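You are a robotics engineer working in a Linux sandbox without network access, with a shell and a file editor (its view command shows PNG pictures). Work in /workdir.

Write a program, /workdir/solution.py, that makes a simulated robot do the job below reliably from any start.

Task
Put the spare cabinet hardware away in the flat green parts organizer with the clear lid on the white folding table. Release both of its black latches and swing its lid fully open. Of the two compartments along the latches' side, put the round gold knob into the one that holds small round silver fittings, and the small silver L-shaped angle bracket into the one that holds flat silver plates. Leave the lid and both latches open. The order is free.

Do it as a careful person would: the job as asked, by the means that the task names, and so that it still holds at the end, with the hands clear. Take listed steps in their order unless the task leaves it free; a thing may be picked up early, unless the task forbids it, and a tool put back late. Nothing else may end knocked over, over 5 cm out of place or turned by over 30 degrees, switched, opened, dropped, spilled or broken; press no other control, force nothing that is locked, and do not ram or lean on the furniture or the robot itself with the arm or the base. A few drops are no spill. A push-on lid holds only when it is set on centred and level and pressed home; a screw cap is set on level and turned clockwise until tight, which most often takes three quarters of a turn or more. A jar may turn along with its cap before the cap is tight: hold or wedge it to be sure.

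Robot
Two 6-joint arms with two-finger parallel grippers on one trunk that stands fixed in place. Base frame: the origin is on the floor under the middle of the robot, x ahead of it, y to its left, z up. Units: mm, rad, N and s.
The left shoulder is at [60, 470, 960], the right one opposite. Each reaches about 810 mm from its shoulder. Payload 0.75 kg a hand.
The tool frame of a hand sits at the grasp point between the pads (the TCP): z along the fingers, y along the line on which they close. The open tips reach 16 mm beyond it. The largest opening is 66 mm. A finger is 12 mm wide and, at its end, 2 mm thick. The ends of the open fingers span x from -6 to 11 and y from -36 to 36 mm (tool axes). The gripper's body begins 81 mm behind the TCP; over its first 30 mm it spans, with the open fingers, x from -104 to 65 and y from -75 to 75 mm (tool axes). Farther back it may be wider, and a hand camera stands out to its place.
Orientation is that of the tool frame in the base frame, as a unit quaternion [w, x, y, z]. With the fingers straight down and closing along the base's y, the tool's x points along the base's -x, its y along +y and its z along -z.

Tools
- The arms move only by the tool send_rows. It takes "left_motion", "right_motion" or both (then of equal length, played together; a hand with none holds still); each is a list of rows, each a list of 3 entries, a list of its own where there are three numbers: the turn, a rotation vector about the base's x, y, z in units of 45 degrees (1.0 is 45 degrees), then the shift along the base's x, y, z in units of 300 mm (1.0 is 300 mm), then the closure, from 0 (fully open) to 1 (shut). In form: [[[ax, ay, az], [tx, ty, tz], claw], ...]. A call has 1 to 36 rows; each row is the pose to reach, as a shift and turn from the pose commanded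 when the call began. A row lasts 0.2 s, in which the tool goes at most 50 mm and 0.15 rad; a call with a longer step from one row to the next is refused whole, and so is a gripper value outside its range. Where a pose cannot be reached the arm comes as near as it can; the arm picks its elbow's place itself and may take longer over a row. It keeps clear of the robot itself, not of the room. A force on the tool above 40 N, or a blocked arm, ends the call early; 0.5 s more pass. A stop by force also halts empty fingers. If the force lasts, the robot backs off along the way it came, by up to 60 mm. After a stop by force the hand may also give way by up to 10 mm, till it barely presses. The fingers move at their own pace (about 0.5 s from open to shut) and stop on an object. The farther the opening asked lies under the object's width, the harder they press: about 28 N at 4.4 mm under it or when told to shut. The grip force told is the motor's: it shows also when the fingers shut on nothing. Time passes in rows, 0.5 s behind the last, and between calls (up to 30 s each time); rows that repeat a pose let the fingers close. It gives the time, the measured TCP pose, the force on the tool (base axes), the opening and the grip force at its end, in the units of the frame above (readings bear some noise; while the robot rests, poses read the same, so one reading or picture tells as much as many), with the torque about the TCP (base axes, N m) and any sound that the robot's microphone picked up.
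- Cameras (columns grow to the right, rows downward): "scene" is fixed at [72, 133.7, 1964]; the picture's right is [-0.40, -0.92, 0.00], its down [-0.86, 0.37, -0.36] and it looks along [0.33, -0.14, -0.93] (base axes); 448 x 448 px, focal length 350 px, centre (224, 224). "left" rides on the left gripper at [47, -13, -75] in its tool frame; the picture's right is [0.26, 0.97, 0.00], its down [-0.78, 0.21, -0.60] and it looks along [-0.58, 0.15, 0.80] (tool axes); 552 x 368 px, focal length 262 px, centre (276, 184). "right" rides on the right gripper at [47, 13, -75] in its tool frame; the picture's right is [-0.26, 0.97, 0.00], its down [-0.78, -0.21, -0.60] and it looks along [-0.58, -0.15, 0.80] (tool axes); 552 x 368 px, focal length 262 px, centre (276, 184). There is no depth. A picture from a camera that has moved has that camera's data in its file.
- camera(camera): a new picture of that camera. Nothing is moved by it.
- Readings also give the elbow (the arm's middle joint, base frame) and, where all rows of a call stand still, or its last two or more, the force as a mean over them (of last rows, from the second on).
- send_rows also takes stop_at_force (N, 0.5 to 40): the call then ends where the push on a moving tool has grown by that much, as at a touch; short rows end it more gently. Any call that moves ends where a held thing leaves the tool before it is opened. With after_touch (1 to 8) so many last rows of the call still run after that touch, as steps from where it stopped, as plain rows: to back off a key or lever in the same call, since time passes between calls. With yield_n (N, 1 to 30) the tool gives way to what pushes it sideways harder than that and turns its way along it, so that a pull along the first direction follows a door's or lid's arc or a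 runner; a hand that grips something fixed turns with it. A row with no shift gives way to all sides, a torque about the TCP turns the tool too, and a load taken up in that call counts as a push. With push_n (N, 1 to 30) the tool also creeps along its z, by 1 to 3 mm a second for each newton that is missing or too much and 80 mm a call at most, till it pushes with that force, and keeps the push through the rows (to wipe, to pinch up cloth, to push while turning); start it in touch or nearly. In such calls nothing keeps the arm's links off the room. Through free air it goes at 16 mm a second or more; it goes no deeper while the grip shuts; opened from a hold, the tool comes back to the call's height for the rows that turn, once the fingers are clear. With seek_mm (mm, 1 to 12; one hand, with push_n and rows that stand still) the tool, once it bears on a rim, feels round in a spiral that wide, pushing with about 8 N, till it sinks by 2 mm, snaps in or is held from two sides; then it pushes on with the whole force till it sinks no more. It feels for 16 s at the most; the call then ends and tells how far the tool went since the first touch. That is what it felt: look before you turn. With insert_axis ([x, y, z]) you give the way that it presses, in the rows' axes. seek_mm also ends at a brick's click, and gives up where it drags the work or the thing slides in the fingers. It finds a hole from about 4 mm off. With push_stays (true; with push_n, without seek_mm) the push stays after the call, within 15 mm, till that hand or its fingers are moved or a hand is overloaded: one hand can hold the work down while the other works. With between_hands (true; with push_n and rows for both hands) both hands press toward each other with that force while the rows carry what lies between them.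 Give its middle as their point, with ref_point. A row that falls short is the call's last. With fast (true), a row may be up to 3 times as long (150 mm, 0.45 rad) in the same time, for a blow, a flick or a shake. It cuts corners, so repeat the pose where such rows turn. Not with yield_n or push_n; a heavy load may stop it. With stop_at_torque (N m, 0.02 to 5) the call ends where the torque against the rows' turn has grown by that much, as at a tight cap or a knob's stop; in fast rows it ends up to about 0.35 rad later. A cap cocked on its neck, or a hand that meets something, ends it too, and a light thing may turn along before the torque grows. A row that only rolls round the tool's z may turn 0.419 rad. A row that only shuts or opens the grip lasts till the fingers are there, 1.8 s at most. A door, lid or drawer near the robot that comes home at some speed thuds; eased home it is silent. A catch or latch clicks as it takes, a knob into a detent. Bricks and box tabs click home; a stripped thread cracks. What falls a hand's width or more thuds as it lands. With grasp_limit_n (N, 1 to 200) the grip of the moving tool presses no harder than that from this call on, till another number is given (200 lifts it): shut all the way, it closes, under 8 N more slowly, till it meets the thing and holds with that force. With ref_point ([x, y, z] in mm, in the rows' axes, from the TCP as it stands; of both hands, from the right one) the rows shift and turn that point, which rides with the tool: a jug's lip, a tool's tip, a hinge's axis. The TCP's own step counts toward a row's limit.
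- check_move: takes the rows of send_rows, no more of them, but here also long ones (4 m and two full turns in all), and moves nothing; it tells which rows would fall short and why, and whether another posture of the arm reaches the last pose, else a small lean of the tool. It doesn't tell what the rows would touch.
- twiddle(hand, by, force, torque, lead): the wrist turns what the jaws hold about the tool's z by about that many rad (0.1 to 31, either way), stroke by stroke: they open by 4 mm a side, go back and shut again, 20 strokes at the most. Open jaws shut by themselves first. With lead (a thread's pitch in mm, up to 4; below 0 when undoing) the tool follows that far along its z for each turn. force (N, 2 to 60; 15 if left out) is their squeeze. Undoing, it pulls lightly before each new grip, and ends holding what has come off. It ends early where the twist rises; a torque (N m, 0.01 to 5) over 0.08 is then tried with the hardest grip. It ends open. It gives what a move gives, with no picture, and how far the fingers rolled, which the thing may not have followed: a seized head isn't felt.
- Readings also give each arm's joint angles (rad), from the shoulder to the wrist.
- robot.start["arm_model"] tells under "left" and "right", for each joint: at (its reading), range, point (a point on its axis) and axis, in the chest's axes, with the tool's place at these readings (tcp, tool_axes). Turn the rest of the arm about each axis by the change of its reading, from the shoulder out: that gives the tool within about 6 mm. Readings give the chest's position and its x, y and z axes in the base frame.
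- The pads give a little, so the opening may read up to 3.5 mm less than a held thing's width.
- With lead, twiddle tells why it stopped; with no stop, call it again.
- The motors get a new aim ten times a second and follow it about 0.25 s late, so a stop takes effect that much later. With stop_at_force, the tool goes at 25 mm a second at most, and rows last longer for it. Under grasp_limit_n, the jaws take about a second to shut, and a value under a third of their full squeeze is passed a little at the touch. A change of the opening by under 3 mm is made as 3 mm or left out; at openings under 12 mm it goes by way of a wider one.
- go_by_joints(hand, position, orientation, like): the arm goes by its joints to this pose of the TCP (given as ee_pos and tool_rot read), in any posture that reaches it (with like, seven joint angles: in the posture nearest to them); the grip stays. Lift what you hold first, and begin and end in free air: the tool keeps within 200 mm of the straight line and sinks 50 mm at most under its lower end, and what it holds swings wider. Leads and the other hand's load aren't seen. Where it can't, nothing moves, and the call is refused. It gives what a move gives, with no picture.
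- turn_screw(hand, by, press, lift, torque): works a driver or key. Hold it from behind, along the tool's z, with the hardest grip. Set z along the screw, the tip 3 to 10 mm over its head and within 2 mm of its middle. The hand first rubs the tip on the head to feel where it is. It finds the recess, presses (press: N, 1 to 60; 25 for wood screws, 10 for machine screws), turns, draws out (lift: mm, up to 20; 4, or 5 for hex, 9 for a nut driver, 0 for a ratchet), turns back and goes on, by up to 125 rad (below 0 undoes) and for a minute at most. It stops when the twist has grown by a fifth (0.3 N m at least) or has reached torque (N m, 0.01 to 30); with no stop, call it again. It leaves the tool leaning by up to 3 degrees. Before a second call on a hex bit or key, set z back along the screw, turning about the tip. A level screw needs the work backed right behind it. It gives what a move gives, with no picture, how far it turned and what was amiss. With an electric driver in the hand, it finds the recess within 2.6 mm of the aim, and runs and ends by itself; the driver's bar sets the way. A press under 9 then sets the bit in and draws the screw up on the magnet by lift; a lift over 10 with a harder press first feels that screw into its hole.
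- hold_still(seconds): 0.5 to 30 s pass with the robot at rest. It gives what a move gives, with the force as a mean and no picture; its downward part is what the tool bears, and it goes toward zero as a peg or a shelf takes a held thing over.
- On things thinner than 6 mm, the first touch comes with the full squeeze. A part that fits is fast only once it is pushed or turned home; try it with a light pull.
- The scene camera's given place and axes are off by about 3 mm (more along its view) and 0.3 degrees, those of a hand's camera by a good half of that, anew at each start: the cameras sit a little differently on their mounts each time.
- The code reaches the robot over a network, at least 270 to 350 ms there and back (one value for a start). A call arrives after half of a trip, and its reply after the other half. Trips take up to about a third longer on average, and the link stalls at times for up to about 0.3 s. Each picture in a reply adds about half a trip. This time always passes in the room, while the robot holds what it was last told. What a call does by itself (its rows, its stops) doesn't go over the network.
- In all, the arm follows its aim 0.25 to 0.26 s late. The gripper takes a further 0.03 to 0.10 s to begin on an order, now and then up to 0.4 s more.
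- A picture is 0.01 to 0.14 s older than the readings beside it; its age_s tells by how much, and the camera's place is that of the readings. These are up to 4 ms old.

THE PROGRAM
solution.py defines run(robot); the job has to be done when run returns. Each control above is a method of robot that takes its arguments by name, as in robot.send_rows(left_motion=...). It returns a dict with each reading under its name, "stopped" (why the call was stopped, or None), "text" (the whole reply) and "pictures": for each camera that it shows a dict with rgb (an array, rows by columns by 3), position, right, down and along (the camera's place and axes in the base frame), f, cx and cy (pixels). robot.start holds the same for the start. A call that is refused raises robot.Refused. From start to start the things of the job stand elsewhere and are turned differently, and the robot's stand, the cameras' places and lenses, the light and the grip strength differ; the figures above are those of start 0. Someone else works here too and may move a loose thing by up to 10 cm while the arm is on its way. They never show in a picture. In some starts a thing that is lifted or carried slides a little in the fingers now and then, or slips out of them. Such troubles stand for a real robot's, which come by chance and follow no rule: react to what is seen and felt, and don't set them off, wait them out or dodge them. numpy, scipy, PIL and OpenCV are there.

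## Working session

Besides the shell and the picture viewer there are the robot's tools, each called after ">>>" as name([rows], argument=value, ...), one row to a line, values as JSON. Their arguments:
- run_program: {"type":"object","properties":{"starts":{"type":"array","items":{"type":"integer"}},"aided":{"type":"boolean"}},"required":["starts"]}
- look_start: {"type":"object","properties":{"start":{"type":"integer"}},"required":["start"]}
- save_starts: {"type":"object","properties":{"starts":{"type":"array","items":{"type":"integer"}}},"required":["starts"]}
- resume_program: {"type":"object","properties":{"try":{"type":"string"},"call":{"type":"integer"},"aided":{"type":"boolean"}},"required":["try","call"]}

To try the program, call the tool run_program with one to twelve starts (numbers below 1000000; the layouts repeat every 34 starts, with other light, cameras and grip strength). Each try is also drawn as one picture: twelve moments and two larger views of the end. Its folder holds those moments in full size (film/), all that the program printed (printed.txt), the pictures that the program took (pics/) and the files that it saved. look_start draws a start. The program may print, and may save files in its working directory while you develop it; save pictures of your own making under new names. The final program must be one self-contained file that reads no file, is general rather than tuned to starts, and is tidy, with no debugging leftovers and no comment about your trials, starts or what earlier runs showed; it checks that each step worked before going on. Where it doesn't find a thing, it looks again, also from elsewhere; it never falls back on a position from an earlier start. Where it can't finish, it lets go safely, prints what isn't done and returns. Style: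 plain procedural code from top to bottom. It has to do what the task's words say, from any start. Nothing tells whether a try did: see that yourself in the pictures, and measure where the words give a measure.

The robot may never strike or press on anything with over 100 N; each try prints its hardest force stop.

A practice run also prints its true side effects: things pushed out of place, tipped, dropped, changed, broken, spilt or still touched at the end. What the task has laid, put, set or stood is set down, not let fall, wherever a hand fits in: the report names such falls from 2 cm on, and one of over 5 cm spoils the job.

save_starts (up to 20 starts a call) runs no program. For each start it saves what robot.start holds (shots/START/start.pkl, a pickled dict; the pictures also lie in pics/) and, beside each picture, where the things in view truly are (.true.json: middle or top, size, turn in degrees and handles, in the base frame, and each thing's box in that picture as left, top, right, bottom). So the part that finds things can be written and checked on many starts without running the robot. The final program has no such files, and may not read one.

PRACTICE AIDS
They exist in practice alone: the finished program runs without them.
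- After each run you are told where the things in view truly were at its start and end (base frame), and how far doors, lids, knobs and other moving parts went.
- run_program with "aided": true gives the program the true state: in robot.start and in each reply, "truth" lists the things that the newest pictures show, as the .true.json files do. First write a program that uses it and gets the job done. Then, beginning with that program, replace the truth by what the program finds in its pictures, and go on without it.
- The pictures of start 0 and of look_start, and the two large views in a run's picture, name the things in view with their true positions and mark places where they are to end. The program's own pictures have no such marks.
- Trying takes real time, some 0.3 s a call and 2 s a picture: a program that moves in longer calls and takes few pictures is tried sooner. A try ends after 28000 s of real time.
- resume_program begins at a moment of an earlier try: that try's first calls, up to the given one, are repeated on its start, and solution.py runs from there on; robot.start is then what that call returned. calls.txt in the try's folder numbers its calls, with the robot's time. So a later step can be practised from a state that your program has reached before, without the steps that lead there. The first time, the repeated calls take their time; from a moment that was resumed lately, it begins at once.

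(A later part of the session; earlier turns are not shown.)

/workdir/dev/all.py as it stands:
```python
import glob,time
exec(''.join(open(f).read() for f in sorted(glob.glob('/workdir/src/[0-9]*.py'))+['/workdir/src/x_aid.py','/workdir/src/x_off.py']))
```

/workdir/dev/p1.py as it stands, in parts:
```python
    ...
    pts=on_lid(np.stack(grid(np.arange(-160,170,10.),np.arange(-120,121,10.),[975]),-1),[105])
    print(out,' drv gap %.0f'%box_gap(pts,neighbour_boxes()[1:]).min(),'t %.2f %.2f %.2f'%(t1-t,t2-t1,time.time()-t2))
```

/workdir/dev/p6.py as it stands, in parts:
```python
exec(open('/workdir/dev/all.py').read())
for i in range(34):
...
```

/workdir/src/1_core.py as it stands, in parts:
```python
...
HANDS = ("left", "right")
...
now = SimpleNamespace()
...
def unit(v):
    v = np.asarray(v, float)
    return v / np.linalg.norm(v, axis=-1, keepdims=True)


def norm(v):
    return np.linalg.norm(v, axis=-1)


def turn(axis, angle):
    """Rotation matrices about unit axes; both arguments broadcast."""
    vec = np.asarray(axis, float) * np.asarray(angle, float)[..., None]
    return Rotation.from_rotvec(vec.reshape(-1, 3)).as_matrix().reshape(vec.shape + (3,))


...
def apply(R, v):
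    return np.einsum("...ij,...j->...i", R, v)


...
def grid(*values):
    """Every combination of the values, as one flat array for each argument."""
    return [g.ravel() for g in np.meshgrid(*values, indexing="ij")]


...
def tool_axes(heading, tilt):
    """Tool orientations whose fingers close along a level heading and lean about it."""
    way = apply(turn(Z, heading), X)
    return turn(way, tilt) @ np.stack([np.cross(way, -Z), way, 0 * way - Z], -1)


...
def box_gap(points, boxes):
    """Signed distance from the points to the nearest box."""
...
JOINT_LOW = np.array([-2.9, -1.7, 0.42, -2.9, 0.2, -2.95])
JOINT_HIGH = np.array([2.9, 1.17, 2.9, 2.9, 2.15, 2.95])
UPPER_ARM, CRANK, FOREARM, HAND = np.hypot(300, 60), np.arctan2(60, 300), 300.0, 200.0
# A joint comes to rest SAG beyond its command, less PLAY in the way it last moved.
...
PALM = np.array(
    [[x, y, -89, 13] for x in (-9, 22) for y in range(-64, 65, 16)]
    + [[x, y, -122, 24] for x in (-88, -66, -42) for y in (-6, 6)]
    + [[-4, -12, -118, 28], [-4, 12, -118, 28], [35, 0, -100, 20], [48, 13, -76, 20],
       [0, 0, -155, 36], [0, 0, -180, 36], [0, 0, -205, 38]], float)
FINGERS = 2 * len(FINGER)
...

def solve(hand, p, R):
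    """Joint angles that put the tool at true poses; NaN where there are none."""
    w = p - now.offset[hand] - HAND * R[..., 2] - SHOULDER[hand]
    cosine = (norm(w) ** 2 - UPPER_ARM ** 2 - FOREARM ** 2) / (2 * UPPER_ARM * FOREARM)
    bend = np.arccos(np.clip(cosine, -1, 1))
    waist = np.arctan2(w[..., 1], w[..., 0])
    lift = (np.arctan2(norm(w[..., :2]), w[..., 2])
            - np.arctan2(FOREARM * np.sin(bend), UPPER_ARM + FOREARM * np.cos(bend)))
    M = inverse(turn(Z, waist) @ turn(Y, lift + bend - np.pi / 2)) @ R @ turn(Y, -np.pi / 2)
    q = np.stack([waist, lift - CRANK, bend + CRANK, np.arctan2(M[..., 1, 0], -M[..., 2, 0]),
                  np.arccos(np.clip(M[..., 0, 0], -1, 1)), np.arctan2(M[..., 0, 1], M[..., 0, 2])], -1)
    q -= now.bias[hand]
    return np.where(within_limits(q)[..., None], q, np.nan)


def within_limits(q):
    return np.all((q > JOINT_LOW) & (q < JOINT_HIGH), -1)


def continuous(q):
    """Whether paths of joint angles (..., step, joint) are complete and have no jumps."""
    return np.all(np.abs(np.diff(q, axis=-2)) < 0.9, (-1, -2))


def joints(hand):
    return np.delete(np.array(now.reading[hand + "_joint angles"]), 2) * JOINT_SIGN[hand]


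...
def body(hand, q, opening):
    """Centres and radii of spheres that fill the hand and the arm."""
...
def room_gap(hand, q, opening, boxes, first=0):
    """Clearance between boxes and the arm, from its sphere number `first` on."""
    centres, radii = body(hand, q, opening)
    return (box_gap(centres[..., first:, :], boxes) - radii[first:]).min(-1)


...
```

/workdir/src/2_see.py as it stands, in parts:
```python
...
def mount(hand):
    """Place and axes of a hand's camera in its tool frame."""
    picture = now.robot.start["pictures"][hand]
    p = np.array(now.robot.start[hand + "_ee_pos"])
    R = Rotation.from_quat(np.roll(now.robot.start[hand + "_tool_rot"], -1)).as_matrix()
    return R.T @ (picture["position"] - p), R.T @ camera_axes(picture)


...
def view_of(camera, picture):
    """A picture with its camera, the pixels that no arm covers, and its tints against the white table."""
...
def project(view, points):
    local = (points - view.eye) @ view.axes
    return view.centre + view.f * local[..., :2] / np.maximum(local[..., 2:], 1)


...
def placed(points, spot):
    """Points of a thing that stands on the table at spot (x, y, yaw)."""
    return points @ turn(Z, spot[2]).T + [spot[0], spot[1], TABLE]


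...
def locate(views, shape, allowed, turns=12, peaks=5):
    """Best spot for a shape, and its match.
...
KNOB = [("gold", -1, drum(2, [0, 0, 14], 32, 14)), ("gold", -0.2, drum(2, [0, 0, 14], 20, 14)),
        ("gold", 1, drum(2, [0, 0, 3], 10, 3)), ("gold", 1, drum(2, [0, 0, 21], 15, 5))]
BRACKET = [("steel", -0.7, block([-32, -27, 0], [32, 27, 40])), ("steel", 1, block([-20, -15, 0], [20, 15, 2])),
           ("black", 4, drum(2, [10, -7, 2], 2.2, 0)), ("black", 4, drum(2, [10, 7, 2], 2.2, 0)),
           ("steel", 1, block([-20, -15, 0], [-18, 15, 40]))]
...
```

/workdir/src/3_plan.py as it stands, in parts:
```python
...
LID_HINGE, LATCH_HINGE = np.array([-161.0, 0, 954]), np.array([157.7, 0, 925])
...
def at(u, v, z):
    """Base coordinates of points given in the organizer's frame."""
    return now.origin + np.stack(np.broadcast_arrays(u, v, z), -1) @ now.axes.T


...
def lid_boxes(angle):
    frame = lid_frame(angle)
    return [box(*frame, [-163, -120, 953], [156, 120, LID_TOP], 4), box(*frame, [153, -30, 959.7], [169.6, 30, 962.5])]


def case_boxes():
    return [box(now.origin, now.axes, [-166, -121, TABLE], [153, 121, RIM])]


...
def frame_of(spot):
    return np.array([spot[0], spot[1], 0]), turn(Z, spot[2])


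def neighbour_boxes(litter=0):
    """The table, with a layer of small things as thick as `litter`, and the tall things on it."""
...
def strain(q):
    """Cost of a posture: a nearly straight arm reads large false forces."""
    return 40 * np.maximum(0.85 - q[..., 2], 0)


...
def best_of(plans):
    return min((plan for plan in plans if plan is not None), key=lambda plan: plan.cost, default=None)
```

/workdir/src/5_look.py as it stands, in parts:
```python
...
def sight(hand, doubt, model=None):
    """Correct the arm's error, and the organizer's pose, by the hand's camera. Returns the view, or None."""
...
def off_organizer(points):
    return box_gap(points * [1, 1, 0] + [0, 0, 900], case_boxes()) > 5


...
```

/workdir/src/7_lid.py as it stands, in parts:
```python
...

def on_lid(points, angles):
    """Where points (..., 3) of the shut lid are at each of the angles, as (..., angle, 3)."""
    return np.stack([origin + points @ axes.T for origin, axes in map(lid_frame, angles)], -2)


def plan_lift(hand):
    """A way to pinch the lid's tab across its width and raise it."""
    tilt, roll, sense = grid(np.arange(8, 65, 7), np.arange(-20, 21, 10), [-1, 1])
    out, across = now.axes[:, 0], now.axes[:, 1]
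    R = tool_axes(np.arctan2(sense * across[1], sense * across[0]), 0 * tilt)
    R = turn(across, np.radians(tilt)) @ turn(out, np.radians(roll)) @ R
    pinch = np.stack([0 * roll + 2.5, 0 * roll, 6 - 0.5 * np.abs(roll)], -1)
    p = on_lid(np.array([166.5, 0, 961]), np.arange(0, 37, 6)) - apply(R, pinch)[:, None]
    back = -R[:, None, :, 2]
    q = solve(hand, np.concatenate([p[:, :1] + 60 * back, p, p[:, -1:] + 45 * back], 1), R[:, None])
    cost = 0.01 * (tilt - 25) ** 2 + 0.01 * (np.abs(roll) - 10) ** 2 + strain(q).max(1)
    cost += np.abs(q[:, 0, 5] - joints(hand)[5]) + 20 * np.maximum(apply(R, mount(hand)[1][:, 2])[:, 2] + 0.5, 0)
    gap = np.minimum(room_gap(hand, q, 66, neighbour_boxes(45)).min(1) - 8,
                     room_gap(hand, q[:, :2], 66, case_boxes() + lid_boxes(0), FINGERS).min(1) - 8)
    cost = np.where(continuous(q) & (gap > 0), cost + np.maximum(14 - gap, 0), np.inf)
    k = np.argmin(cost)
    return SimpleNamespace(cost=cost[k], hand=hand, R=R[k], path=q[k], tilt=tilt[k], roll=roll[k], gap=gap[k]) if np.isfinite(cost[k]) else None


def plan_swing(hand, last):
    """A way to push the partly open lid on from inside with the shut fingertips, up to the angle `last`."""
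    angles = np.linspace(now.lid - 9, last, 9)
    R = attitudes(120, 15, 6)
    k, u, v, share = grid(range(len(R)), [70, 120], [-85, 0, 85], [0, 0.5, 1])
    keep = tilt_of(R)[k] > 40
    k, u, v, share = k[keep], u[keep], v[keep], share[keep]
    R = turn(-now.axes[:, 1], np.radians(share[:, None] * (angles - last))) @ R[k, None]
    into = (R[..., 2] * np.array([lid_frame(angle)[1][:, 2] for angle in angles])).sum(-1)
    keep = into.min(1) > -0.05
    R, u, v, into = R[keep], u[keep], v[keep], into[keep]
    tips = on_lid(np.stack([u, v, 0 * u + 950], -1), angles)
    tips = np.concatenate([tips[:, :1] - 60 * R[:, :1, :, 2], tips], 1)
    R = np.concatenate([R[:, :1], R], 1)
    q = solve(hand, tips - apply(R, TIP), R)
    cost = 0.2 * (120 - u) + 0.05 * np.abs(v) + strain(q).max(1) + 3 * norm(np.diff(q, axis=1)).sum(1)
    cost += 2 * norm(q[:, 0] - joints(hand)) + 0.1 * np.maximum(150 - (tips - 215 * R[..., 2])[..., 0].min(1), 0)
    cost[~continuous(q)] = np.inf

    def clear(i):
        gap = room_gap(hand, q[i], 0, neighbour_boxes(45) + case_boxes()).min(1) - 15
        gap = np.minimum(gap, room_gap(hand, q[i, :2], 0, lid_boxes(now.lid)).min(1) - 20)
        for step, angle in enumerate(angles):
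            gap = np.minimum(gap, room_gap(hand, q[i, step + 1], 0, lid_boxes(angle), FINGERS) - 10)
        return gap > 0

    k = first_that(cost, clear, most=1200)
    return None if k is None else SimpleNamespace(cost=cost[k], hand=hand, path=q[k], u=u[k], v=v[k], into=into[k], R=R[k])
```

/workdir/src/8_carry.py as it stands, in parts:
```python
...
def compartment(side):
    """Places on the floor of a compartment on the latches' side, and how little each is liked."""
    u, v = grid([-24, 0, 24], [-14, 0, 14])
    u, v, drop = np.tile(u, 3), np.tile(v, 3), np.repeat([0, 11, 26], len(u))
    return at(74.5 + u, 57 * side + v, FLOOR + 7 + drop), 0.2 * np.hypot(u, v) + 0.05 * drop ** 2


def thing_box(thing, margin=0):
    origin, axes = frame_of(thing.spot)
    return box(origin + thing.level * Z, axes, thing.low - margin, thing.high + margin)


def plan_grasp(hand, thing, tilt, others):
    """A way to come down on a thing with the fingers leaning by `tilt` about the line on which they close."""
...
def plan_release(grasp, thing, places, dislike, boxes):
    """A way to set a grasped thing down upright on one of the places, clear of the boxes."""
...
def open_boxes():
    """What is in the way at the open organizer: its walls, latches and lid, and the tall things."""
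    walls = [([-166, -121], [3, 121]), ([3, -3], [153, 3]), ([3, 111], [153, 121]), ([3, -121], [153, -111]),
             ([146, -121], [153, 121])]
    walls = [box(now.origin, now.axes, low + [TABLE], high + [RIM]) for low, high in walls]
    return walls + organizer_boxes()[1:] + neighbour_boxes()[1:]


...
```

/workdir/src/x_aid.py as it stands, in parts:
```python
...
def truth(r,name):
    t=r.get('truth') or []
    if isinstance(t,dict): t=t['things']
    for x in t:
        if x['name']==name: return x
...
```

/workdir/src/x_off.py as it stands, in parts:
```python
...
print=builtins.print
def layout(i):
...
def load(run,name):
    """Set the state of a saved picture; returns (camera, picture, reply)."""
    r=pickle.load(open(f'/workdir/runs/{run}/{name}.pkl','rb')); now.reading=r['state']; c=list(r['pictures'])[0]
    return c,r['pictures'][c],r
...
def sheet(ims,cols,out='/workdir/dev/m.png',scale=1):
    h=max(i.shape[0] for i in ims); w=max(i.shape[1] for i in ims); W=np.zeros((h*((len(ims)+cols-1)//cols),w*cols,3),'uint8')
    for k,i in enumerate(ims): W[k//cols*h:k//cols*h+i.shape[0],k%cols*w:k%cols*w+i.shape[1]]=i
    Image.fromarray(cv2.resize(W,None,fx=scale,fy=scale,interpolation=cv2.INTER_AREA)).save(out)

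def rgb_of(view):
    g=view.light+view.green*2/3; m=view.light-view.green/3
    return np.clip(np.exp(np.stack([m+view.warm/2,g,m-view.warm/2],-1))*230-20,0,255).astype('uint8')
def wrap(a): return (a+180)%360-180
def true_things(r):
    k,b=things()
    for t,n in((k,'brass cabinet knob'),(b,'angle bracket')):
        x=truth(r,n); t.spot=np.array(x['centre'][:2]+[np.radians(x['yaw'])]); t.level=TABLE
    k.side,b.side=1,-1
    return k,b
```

```bash
cd /workdir && cat > dev/p7.py <<'E'
exec(open('/workdir/dev/all.py').read())
src=open('/workdir/src/7_lid.py').read()
src=src.replace("    gap = np.minimum(room_gap(hand, q, 66","    return locals()\n    gap = np.minimum(room_gap(hand, q, 66").replace("np.arange(8, 65, 7), np.arange(-20, 21, 10)","np.arange(1, 65, 7), np.arange(-30, 31, 10)")
exec(src)
for i in (7,13,22,24,28):
  for d in [(0,0),(-27,-27)]:
    r=layout(i); now.origin=now.origin+now.axes@[*d,0]; L=SimpleNamespace(**plan_lift('right')); hand='right'; q=L.q
    print(i,d)
    n=np.isfinite(q[:,1:8,0]).sum(1)
    c,rad=body(hand,q[:,:5],66); g=box_gap(c,neighbour_boxes()[1:])-rad
    G=np.nan_to_num(np.nanmin(np.where(np.isnan(g),999,g),(1,2)),nan=-99); G[n<3]=-99; G[L.tilt<8]=-99
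    for k in np.argsort(-G)[:3]:
        s=np.unravel_index(np.nanargmin(g[k]),g[k].shape)
        print('   tilt',L.tilt[k],'roll',L.roll[k],'sense',L.sense[k],'n',n[k],'above',np.isfinite(q[k,0,0]),'drv gap %.0f'%G[k],'step',s[0],'sphere',s[1]-FINGERS,'bend',q[k,1,2].round(2))
print(len(PALM))
E
python dev/p7.py 2>&1 | grep -v -i "warn\|nanmin"
```

```text
7 (0, 0)
   tilt 8 roll 30 sense -1 n 7 above True drv gap 18 step 0 sphere 27 bend 1.62
   tilt 8 roll 20 sense -1 n 6 above True drv gap 11 step 0 sphere 27 bend 1.5
   tilt 15 roll 30 sense -1 n 7 above True drv gap 9 step 0 sphere 27 bend 1.69
7 (-27, -27)
   tilt 8 roll 30 sense -1 n 7 above True drv gap 52 step 0 sphere 27 bend 1.61
   tilt 8 roll 20 sense -1 n 6 above True drv gap 45 step 0 sphere 27 bend 1.49
   tilt 15 roll 30 sense -1 n 7 above True drv gap 42 step 0 sphere 27 bend 1.69
13 (0, 0)
   tilt 8 roll 30 sense -1 n 6 above True drv gap -3 step 0 sphere 27 bend 1.54
   tilt 8 roll 20 sense -1 n 5 above True drv gap -9 step 0 sphere 27 bend 1.39
   tilt 15 roll 30 sense -1 n 7 above True drv gap -11 step 0 sphere 27 bend 1.6
13 (-27, -27)
   tilt 8 roll 30 sense -1 n 6 above True drv gap 30 step 0 sphere 27 bend 1.55
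   tilt 8 roll 20 sense -1 n 5 above True drv gap 23 step 0 sphere 27 bend 1.41
   tilt 15 roll 30 sense -1 n 7 above True drv gap 20 step 0 sphere 27 bend 1.62
22 (0, 0)
   tilt 8 roll 30 sense -1 n 7 above True drv gap -10 step 0 sphere 27 bend 1.58
   tilt 15 roll 30 sense -1 n 7 above True drv gap -14 step 0 sphere 27 bend 1.62
   tilt 8 roll 0 sense -1 n 3 above True drv gap -21 step 0 sphere 27 bend 0.96
22 (-27, -27)
   tilt 8 roll 30 sense -1 n 7 above True drv gap 24 step 2 sphere 27 bend 1.64
   tilt 15 roll 30 sense -1 n 7 above True drv gap 20 step 0 sphere 10 bend 1.69
   tilt 8 roll 20 sense -1 n 6 above True drv gap 15 step 0 sphere 27 bend 1.49
24 (0, 0)
   tilt 8 roll 30 sense -1 n 6 above True drv gap -6 step 0 sphere 27 bend 1.45
   tilt 8 roll 20 sense -1 n 5 above True drv gap -10 step 0 sphere 27 bend 1.28
   tilt 8 roll 10 sense -1 n 4 above True drv gap -13 step 0 sphere 27 bend 1.08
24 (-27, -27)
   tilt 8 roll 30 sense -1 n 6 above True drv gap 24 step 0 sphere 27 bend 1.48
   tilt 8 roll 20 sense -1 n 5 above True drv gap 19 step 0 sphere 27 bend 1.32
   tilt 8 roll 10 sense -1 n 4 above True drv gap 16 step 0 sphere 27 bend 1.13
28 (0, 0)
   tilt 8 roll 30 sense -1 n 5 above True drv gap -15 step 3 sphere 27 bend 1.32
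   tilt 15 roll 30 sense -1 n 6 above True drv gap -20 step 2 sphere 26 bend 1.39
   tilt 8 roll 20 sense -1 n 4 above True drv gap -25 step 0 sphere 27 bend 1.14
28 (-27, -27)
   tilt 8 roll 30 sense -1 n 5 above True drv gap 18 step 2 sphere 27 bend 1.36
   tilt 15 roll 30 sense -1 n 6 above True drv gap 11 step 0 sphere 9 bend 1.43
   tilt 8 roll 20 sense -1 n 4 above True drv gap 10 step 2 sphere 27 bend 1.19
31
```

```bash
cd /workdir && python - <<'E'
p='/workdir/src/7_lid.py'; s=open(p).read()
a=s.index('def plan_lift'); b=s.index('def plan_swing')
s=s[:a]+'''def plan_lift(hand):
    """A way to pinch the lid's tab across its width and raise it."""
    tilt, roll, sense, steps = grid(np.arange(10, 65, 6), np.arange(-24, 25, 8), [-1, 1], [0, 1, 2])
    out, across = now.axes[:, 0], now.axes[:, 1]
    R = tool_axes(np.arctan2(sense * across[1], sense * across[0]), np.radians(sense * tilt))
    R = turn(out, np.radians(roll)) @ R
    pinch = np.stack([0 * roll + 2.5, 0 * roll, 4 - 0.45 * np.abs(roll)], -1)
    angles = np.linspace(0, [20, 28, 36], 6).T
    tab = np.array([on_lid(np.array([TAB_PINCH, 0, 961]), row) for row in angles])[steps]
    p, back = tab - apply(R, pinch)[:, None], -R[:, None, :, 2]
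    clear = p[:, -1:] + 18 * back + 22 * unit(tab[:, -1:] - at(*LID_HINGE))
    q = solve(hand, np.concatenate([p[:, :1] + 55 * back, p, clear], 1), R[:, None])
    cost = 0.008 * (tilt - 28) ** 2 + 0.012 * roll ** 2 + strain(q).max(1) + 4 * (2 - steps)
    cost += np.abs(q[:, 0, 5] - joints(hand)[5]) + 20 * np.maximum(apply(R, mount(hand)[1][:, 2])[:, 2] + 0.5, 0)
    k = np.flatnonzero(continuous(q))
    gap = np.minimum(room_gap(hand, q[k], 66, neighbour_boxes(45)).min(1) - 8,
                     room_gap(hand, q[k, :2], 66, case_boxes() + lid_boxes(0), FINGERS).min(1) - 6)
    if not np.any(gap > 0):
        return None
    cost[k] += np.where(gap > 0, np.maximum(12 - gap, 0), np.inf)
    g = gap[np.argmin(cost[k])]
    k = k[np.argmin(cost[k])]
    return SimpleNamespace(cost=cost[k], hand=hand, R=R[k], path=q[k], last=angles[steps[k], -1], tilt=tilt[k], roll=roll[k], gap=g)


'''+s[b:]
s=s.replace('''def on_lid(''','''TAB_PINCH = 166.0


def on_lid(''')
open(p,'w').write(s)
E
cat > dev/p6.py <<'E'
exec(open('/workdir/dev/all.py').read())
for i in range(34):
    r=layout(i); o0,A0=now.origin,now.axes; out='%2d'%i; t=time.time()
    c='A' if A0[1,0]>0.5 else 'C' if A0[1,0]<-0.5 else 'B'
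    for d in {'A':[(0,0),(34,0),(25,25),(35,35)],'B':[(0,0)],'C':[(0,0),(-34,0),(-25,-25),(-45,-35)]}[c]:
        now.origin=o0+A0@[*d,0]; now.lid=0
        p=best_of(plan_lift(h) for h in HANDS); out+=' | '+('%s %2.0f t%2d r%3d g%2d %d %s'%(p.hand[0],p.cost,p.tilt,p.roll,min(p.gap,99),p.last,'o' if p.R[:,0]@now.axes[:,0]>0 else 'i') if p else '     --               ')
    if p:
        now.lid=p.last-3; p=best_of(plan_swing(h,113) for h in HANDS); out+=' swing '+('%s %2.0f u%d v%d'%(p.hand[0],p.cost,p.u,p.v) if p else '--')
    print(c,out)
E
python dev/p6.py | sort
```

```text
A  0 | l  8 t46 r  0 g19 28 i | l  5 t46 r -8 g11 36 i | l  5 t46 r -8 g11 36 i | l  4 t46 r  0 g17 36 i swing r 22 u120 v85
A  1 | l  4 t40 r  0 g18 36 i | l  3 t40 r  0 g18 36 i | l  2 t34 r  0 g18 36 i | l  2 t34 r  0 g18 36 i swing r 24 u120 v85
A  2 | l 23 t46 r -8 g11 20 i | l 15 t46 r -8 g11 20 i | l 13 t40 r -8 g11 20 i | l 11 t46 r -8 g11 28 i swing r 21 u120 v85
A  3 |      --                |      --                |      --                |      --               
A  5 | l 10 t46 r -8 g11 28 i | l  8 t40 r -8 g11 28 i | l  7 t40 r  0 g18 28 i | l  7 t40 r  0 g18 28 i swing r 22 u120 v85
A  9 | l  8 t46 r  0 g19 28 i | l  5 t46 r -8 g11 36 i | l  5 t46 r -8 g11 36 i | l  4 t46 r  0 g15 36 i swing r 17 u120 v85
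A 14 | l  5 t46 r -8 g11 36 i | l  4 t40 r -8 g11 36 i | l  3 t40 r  0 g14 36 i | l  4 t34 r  0 g13 36 i swing r 26 u120 v85
A 16 | l 10 t46 r -8 g11 28 i | l  8 t40 r -8 g11 28 i | l  8 t46 r -8 g11 36 i | l  7 t40 r  0 g18 28 i swing r 18 u120 v85
A 17 | l  5 t46 r  0 g19 36 i | l  4 t40 r  0 g18 36 i | l  4 t40 r  0 g18 36 i | l  4 t34 r  0 g18 36 i swing r 15 u120 v0
A 19 | l  3 t40 r  0 g18 36 i | l  2 t34 r  0 g18 36 i | l  2 t28 r  0 g17 36 i | l  2 t28 r  0 g17 36 i swing r 27 u120 v85
A 21 | l 12 t46 r  0 g19 20 i | l  9 t46 r -8 g11 28 i | l  8 t46 r  0 g19 28 i | l  6 t46 r -8 g11 36 i swing r 19 u120 v85
A 27 | l  8 t46 r  0 g19 28 i | l  7 t40 r  0 g18 28 i | l  5 t40 r -8 g11 36 i | l  4 t40 r -8 g11 36 i swing r 17 u120 v85
A 29 | l  3 t34 r  0 g18 36 i | l  2 t28 r  0 g17 36 o | l  2 t28 r  0 g17 36 o | l  1 t22 r  0 g17 36 o swing r 26 u120 v85
A 30 | l  4 t46 r  0 g19 36 i | l  3 t40 r  0 g18 36 i | l  3 t34 r  0 g18 36 i | l  2 t34 r  0 g18 36 i swing r 21 u120 v85
A 31 | l 12 t40 r -8 g11 20 i | l 11 t46 r -8 g11 28 i | l  8 t40 r -8 g11 28 i | l  8 t46 r  0 g19 28 i swing r 20 u120 v85
A 32 | l  4 t46 r  0 g19 36 i | l  3 t40 r  0 g18 36 i | l  2 t34 r  0 g18 36 i | l  2 t34 r  0 g18 36 i swing r 22 u120 v85
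B  6 | l  1 t28 r  0 g17 36 i swing l 20 u120 v-85
B 10 | r  1 t22 r  0 g17 36 o swing r 19 u120 v0
B 12 | l  1 t28 r  0 g18 36 i swing l 17 u120 v-85
B 15 | r  4 t34 r -8 g10 36 i swing r 21 u120 v0
B 18 | l  2 t28 r  8 g15 36 i swing l 17 u120 v0
B 20 | r  2 t28 r  0 g17 36 i swing r 19 u120 v85
B 23 | r  2 t28 r  0 g23 36 i swing r 19 u120 v85
B 25 | r  2 t28 r  0 g18 36 i swing r 20 u120 v85
B 33 | r  2 t28 r  0 g25 36 i swing r 21 u120 v85
C  4 | r 23 t16 r  8 g 1 20 o | r 18 t22 r  8 g 9 20 o | r 12 t22 r  8 g 9 20 o | r 10 t28 r  0 g17 20 o swing l 21 u120 v-85
C  7 |      --                | r 16 t16 r  8 g 9 20 o | r 14 t16 r  8 g 9 20 o | r  9 t22 r  0 g14 20 o swing l 22 u120 v-85
C  8 |      --                | r 15 t10 r  8 g 8 20 o | r 15 t10 r  8 g 8 20 o | r 10 t22 r  8 g 8 28 o swing l 20 u120 v-85
C 11 | r 17 t10 r  8 g 6 20 o | r 10 t22 r  0 g11 20 o | r  8 t22 r  8 g 9 28 o | r  6 t28 r  0 g17 28 o swing l 28 u120 v-85
C 13 |      --                | r 32 t10 r 16 g 1 20 o | r 25 t10 r 16 g 1 20 o | r 16 t16 r  8 g 9 20 o swing --
C 22 |      --                |      --                |      --                | r 19 t10 r  8 g 8 20 o swing l 30 u120 v-85
C 24 |      --                |      --                | r 28 t10 r 16 g 1 20 o | r 24 t16 r 16 g 1 20 o swing l 21 u120 v-85
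C 26 |      --                |      --                |      --                |      --               
C 28 |      --                |      --                |      --                | r 33 t16 r 16 g 1 20 o swing l 20 u120 v-85
```

```bash
cd /workdir && python - <<'E'
p='/workdir/src/7_lid.py'; s=open(p).read()
s=s.replace("room_gap(hand, q[k], 66, neighbour_boxes(45)).min(1) - 8,","room_gap(hand, q[k], 66, neighbour_boxes(45), FINGERS).min(1) - 8,")
open(p,'w').write(s)
E
python dev/p6.py | sort | grep -E "^(C|A  [23])"
```

```text
A  2 | l 17 t46 r-16 g19 20 i | l 14 t40 r-16 g33 20 i | l 12 t46 r-16 g19 28 i | l 10 t40 r-16 g33 28 i swing r 21 u120 v85
A  3 |      --                |      --                |      --                |      --               
C  4 | r 13 t16 r 16 g11 20 o | r 13 t22 r 16 g25 20 o | r  9 t22 r  8 g19 20 o | r 10 t28 r  0 g18 20 o swing l 21 u120 v-85
C  7 |      --                | r 13 t16 r 16 g16 20 o | r 10 t16 r 16 g14 28 o | r  9 t22 r 16 g25 28 o swing l 21 u120 v-85
C  8 |      --                | r 14 t10 r 24 g19 28 o | r 10 t10 r 16 g14 28 o | r  9 t22 r 16 g14 28 o swing l 20 u120 v-85
C 11 | r 11 t10 r 16 g11 28 o | r  8 t22 r  8 g16 28 o | r  6 t22 r  8 g13 28 o | r  6 t22 r  8 g35 28 o swing l 28 u120 v-85
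C 13 |      --                | r 18 t10 r 24 g11 20 o | r 20 t10 r 24 g 8 28 o | r 13 t16 r 24 g19 28 o swing l 19 u120 v-85
C 22 |      --                |      --                | r 25 t10 r 24 g 1 28 o | r 13 t16 r 24 g12 28 o swing l 21 u120 v-85
C 24 |      --                | r 22 t10 r 24 g11 20 o | r 26 t10 r 24 g 4 20 o | r 14 t16 r 16 g11 20 o swing l 21 u120 v-85
C 26 |      --                |      --                |      --                |      --               
C 28 |      --                |      --                |      --                | r 18 t16 r 24 g11 20 o swing l 20 u120 v-85
```

```bash
cd /workdir && cat > dev/p8.py <<'E'
exec(open('/workdir/dev/all.py').read())
def virtual(t,h):
    best=None
    for tilt in sorted(range(-48,49,8),key=abs):
      for sense in (0,np.pi)[:1+(t.ways==2)]:
        if best is not None and 0.012*tilt**2>best[0]: break
        g=SimpleNamespace(hand=h,R=tool_axes(np.array(t.spot[2]+sense),np.radians(tilt)),p=frame_of(t.spot)[0]+t.level*Z+turn(Z,t.spot[2])@t.grip)
        r=plan_release(g,t,*compartment(t.side),open_boxes())
        if r and (best is None or r.cost+0.012*tilt**2<best[0]): best=(r.cost+0.012*tilt**2,tilt,r.place[2]-884)
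    return '%2d t%3d z%2d'%best if best else '    --     '
for i in range(34):
    r=layout(i); o0,A0=now.origin,now.axes; out='%2d'%i; T=true_things(r)
    c='A' if A0[1,0]>0.5 else 'C' if A0[1,0]<-0.5 else 'B'
    for t in T:
        o=[thing_box(x) for x in T if x is not t]
        out+=' '+''.join('%3s'%min([abs(a) for a in range(-48,49,8) if plan_grasp(h,t,a,o)],default='-') for h in HANDS)
    now.lid=105; now.latch={-1:60,1:60}
    for d in {'A':[(25,25),(40,40)],'B':[],'C':[(-25,-25),(-45,-35)]}[c]:
        now.origin=o0+A0@[*d,0]
        out+=' | '+'  '.join(virtual(t,'left') for t in T)
    print(c,out)
E
python dev/p8.py | sort
```

```text
A  0   0  -   0  - |  2 t -8 z 7  10 t 24 z 7 |  1 t -8 z 7   8 t-16 z 7
A  1   0  -   0  - |  1 t  0 z 7   3 t-16 z 7 |  0 t  0 z 7   3 t -8 z 7
A  2   0  -   0 24 | 12 t 24 z 7  39 t 40 z18 |  8 t 16 z 7  25 t 32 z 7
A  3  16 16   0  8 | 77 t 40 z33      --      | 37 t 40 z 7      --     
A  5   0  -   0  - | 10 t 24 z 7  18 t 32 z 7 |  6 t 16 z 7  12 t 24 z 7
A  9   0  -   0  - |  6 t 16 z 7  14 t 24 z 7 |  3 t -8 z 7  10 t 24 z 7
A 14   0  -   0  - |  0 t  0 z 7   3 t-16 z 7 |  0 t  0 z 7   3 t-16 z 7
A 16   0  -   -  - |  6 t 16 z 7  15 t 32 z 7 |  5 t -8 z 7  11 t 24 z 7
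A 17   0  -   0  - | 11 t-16 z18   9 t-16 z 7 |  9 t-16 z18   4 t-16 z 7
A 19   0  -   0  - |  0 t  0 z 7   0 t -8 z 7 |  0 t  0 z 7   0 t  0 z 7
A 21   0  -   0  - |  6 t 16 z 7  16 t 32 z 7 |  1 t -8 z 7  10 t 24 z 7
A 27   0  -   0  - |  1 t -8 z 7  10 t 24 z 7 |  0 t  0 z 7   3 t-16 z 7
A 29   0  -   0  - |  0 t  0 z 7   0 t -8 z 7 |  0 t  0 z 7   0 t  0 z 7
A 30   0  -   0  - |  2 t -8 z 7   3 t-16 z 7 |  0 t  0 z 7   3 t-16 z 7
A 31   0  -   0  - |  1 t -8 z 7  15 t 32 z 7 |  1 t -8 z 7  10 t 24 z 7
A 32   0  -   0  - |  0 t  0 z 7   3 t-16 z 7 |  0 t  0 z 7   1 t -8 z 7
B  6   0  -   0  -
B 10   0  0   0  8
B 12   0  -   0  -
B 15   0 32   0  -
B 18   0  -   0  -
B 20   0 24   0  8
B 23   0  -   0 16
B 25   0  -   0  -
B 33   0 32   0  -
C  4   0  -   0  - | 10 t 24 z 7   0 t  0 z 7 | 10 t 24 z 7   0 t  0 z 7
C  7   0  -   0  - |     --       13 t 24 z 7 | 77 t 48 z33  10 t 24 z 7
C  8   0  -   0  - |     --       15 t 24 z 7 | 82 t 48 z33  10 t 24 z 7
C 11   0  -   0  - | 10 t 24 z 7   0 t -8 z 7 |  6 t 16 z 7   0 t  0 z 7
C 13   0  -   0  - |     --       16 t 32 z 7 |     --       15 t 24 z 7
C 22   0  -   0  - |     --       30 t 32 z18 |     --       20 t 32 z 7
C 24   0  -   0  - | 68 t 40 z33  10 t 24 z 7 | 39 t 40 z 7   5 t-16 z 7
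C 26   0  -   0  - | 34 t 40 z18      --      | 31 t 40 z18      --     
C 28   0  -   0  - | 60 t 32 z33  10 t 24 z 7 | 30 t 40 z 7   3 t-16 z 7
```

```bash
cd /workdir && python - <<'E'
import pickle
s=pickle.load(open('shots/1/start.pkl','rb'))
for h in ('left','right'):
    m=s['arm_model'][h]
    print(h,[j['range'] for j in (m['joints'] if 'joints' in m else m)] if not isinstance(m,dict) or 'joints' in m else m.keys())
E
cat dev/v7.py | head -40; ls runs/014_start1; sed -n 1,60p dev/e14.py
```

```text
left dict_keys(['at', 'range', 'point', 'axis', 'slides', 'tcp', 'tool_axes'])
right dict_keys(['at', 'range', 'point', 'axis', 'slides', 'tcp', 'tool_axes'])
exec(open('/workdir/dev/all.py').read())
note=lambda *a:out.append(np.round(a[-1],2).tolist())
for i in range(34):
    r=layout(i); o,A,cup=now.origin,now.axes,now.cup; V={c:view_of(c,p) for c,p in now.robot.start['pictures'].items()}; t=time.time(); out=[i]
    ok=find_organizer(V['scene']); survey(V['scene'],V['left'])
    k=locate([V['scene']],KNOB,off_organizer,1)
    print(*out,ok,now.origin-o,'%.1f'%np.degrees(rotvec(now.axes@A.T)[2]),'edge-cup',now.edge-cup[0],[latch_angle(V['scene'],s)[0].item() for s in(-1,1)],'knob %d'%k[1],k[0][:2]-truth(r,'brass cabinet knob')['centre'][:2],'%.1fs'%(time.time()-t))
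calls.txt
film
film.png
l0.pkl
l0.png
l1.pkl
l1.png
l2.pkl
l2.png
l3.pkl
l3.png
l4.pkl
l4.png
l5.pkl
l5.png
l6.pkl
l6.png
l7.pkl
l7.png
l8.pkl
l8.png
pics
printed.txt
r0.pkl
r0.png
r1.pkl
r1.png
r2.pkl
r2.png
r3.pkl
r3.png
r4.pkl
r4.png
solution.py
start.pkl

def run(robot):
    begin(robot); r=robot.start
    now.origin,now.axes=true_org(r); now.unlatched={-1:False,1:False}; now.lid=0
    d=truth(r,'impact driver'); now.driver=(np.array(d['centre'][:2]+[0.]),turn(Z,np.radians(d['yaw']))) if d else None
    home={h:joints(h) for h in HANDS}; rng=np.random.default_rng(int(now.origin[0])); u,v,_=now.axes.T
    for h in HANDS:
        jobs=[(at(110,0,975),300,None),(at(140,65,975),190,u),(at(140,65,975),140,u),(at(140,-65,975),190,u),(at(150,0,975),200,v)]
        if h=='left':
            for n in('brass cabinet knob','angle bracket'):
                c=np.array(truth(r,n)['centre']); jobs+=[(c,220,None),(c,150,None)]
        for k,(t,dist,al) in enumerate(jobs):
            q=plan_view(h,t,dist,joints(h),extra=None if al is None else lambda R:60*(1-np.abs(R[...,1]@al)))
            if q is None: print(h,k,'no view'); continue
            try: travel(h,q,0)
            except Trouble as e: print(e); continue
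            snap(h,'%s%d'%(h[0],k))
        travel(h,home[h])
    pickle.dump(robot.start,open('start.pkl','wb'))
```

```bash
cd /workdir && python - <<'E'
import pickle
s=pickle.load(open('shots/1/start.pkl','rb'))
for h in ('left','right'): print(s['arm_model'][h]['range'])
E
python - <<'E'
import re
p='/workdir/src/1_core.py'; s=open(p).read()
s=s.replace('''def solve(hand, p, R):
    """Joint angles that put the tool at true poses; NaN where there are none."""''','''def solve(hand, p, R, slack=0.0):
    """Joint angles that put the tool at true poses; NaN where there are none.

    Plans keep away from the joints' ends, so that there is slack for corrections.
    """''')
s=s.replace("np.where(within_limits(q)[..., None], q, np.nan)","np.where(within_limits(q, slack)[..., None], q, np.nan)")
s=s.replace('''def within_limits(q):
    return np.all((q > JOINT_LOW) & (q < JOINT_HIGH), -1)''','''def within_limits(q, slack=0.0):
    return np.all((q > JOINT_LOW - slack * JOINT_SLACK) & (q < JOINT_HIGH + slack * JOINT_SLACK), -1)''')
s=s.replace('''UPPER_ARM, CRANK,''','''JOINT_SLACK = np.array([0.1, 0.03, 0.17, 0.1, 0.06, 0.1])
UPPER_ARM, CRANK,''',1)
open(p,'w').write(s)
E
cat > dev/v8.py <<'E'
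exec(open('/workdir/dev/all.py').read())
note=lambda *a:None
ims=[]
for st in (1,3,7,15,22,30):
    run='014_start%d'%st; r=layout(st); now.robot.start=pickle.load(open(f'/workdir/runs/{run}/start.pkl','rb'))
    c,pic,rep=load(run,'l0'); now.robot.camera=lambda camera:rep; sight('left',1)
    for nm,shape,tn in (('l5',KNOB,'brass cabinet knob'),('l6',KNOB,'brass cabinet knob'),('l7',BRACKET,'angle bracket'),('l8',BRACKET,'angle bracket')):
        try: c,pic,rep=load(run,nm)
        except Exception: continue
        v=view_of(c,pic); x=truth(rep,tn) or truth(r,tn); c0=np.array(x['centre']); t=time.time()
        spot,area=locate([v],shape,lambda p:off_organizer(p)&(norm(p[...,:2]-c0[:2])<110),1 if shape is KNOB else 12,5)
        print(st,nm,'area %d'%area,'err',spot[:2]-c0[:2],'' if shape is KNOB else 'yaw err %.0f'%wrap(np.degrees(spot[2])-x['yaw']),'%.1fs'%(time.time()-t))
        if nm=='l8':
            im=rgb_of(v).copy()
            for _,w,pts in shape[1:]: cv2.polylines(im,[cv2.convexHull(np.int32(project(v,placed(pts,spot))))],True,(255,0,0),1)
            ims.append(im)
sheet(ims,3)
E
python dev/v8.py
```

```text
[[-3.05433, 3.05433], [-1.81514, 1.22173], [0.0, 0.0], [0.03491, 3.10669], [-3.05433, 3.05433], [-1.8326, 2.19911], [-3.05433, 3.05433]]
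[[-3.05433, 3.05433], [-1.81514, 1.22173], [0.0, 0.0], [0.03491, 3.10669], [-3.05433, 3.05433], [-1.8326, 2.19911], [-3.05433, 3.05433]]
1 l5 area 548 err [ 1.6 -2. ]  0.1s
1 l6 area -1000000 err [-250. -869.]  0.0s
1 l7 area 652 err [ 3.4 -0.9] yaw err 1 0.3s
1 l8 area 643 err [ 3.1 -0.8] yaw err 2 0.4s
3 l5 area 585 err [ 12.  -12.5]  0.1s
3 l6 area 546 err [ 4.  -3.9]  0.1s
3 l7 area 926 err [ 3.1 -1.8] yaw err 0 0.3s
3 l8 area 982 err [ 4.5 -0.6] yaw err 1 0.4s
7 l5 area 563 err [-1.1 -4. ]  0.0s
7 l6 area 569 err [-2.  -1.7]  0.1s
7 l7 area 758 err [-2.5 -4.2] yaw err -1 0.3s
7 l8 area 790 err [-2.9 -2.9] yaw err -0 0.4s
15 l5 area 552 err [-0.7 -3.4]  0.1s
15 l6 area 451 err [-3.8 -1. ]  0.1s
15 l7 area 834 err [-1.  -2.3] yaw err -0 0.3s
15 l8 area 916 err [-0.5 -2.9] yaw err -0 0.4s
22 l5 area 578 err [ 5.3 -2.4]  0.1s
22 l6 area 575 err [ 2.6 -2.9]  0.1s
22 l7 area 663 err [4.7 1. ] yaw err 3 0.3s
22 l8 area 736 err [2.9 0.2] yaw err 1 0.4s
30 l5 area 528 err [-1.7 -1.6]  0.1s
30 l6 area 563 err [-2.5  0.1]  0.1s
30 l7 area -1 err [84.9 48.9] yaw err -38 0.3s
30 l8 area 567 err [-2.1  0.2] yaw err 0 0.4s
```

View /workdir/dev/m.png

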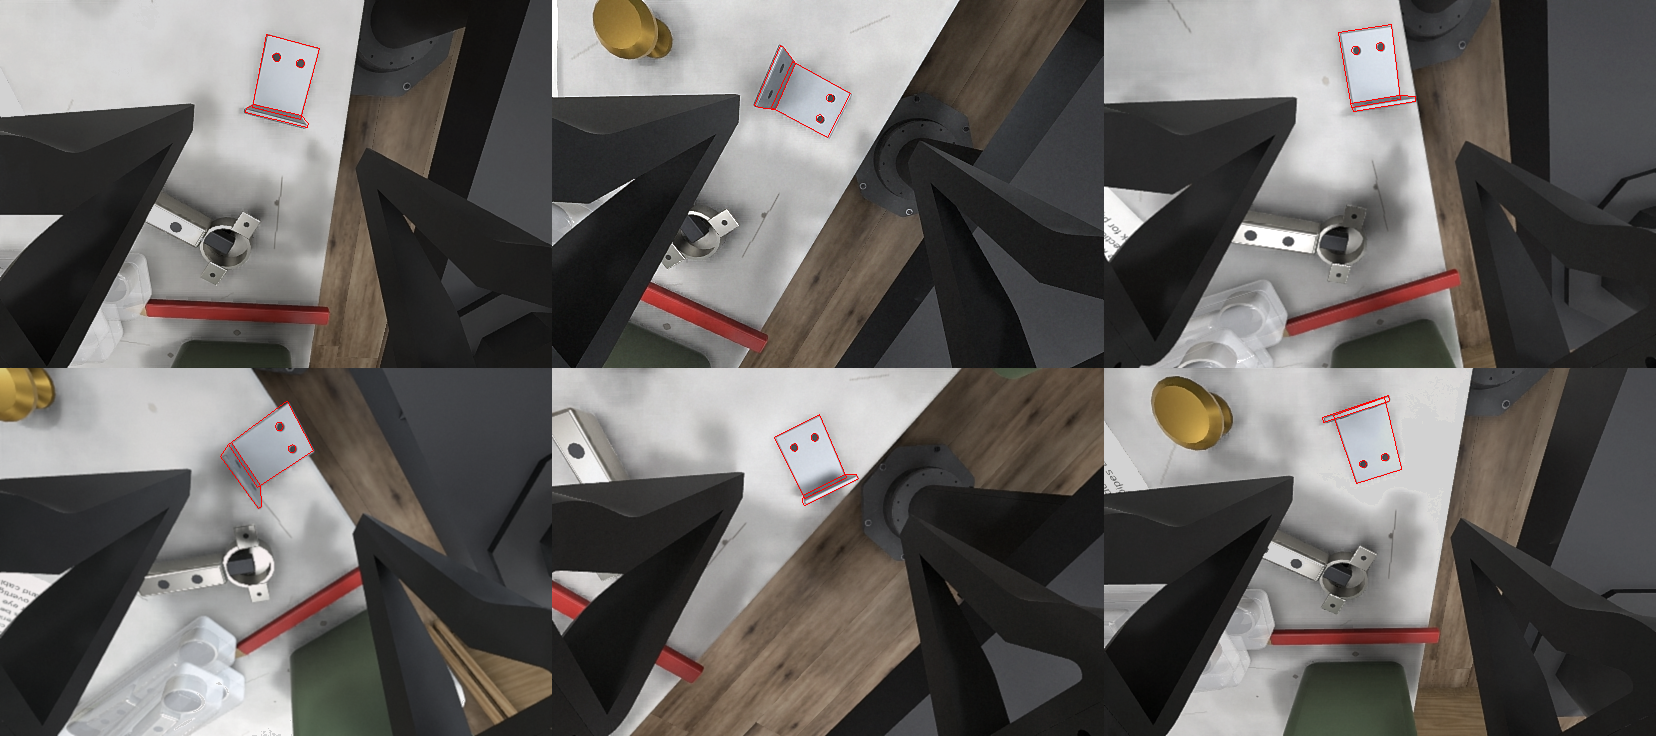

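```bash
cd /workdir && python - <<'E'
from PIL import Image
a=[Image.open(f'/workdir/runs/{r}.png') for r in ('014_start1/l6','014_start30/l7','014_start3/l5')]
W=Image.new('RGB',(552*3,368))
for i,x in enumerate(a): W.paste(x,(552*i,0))
W.save('dev/m2.png')
E
```

```text
(no output)
```

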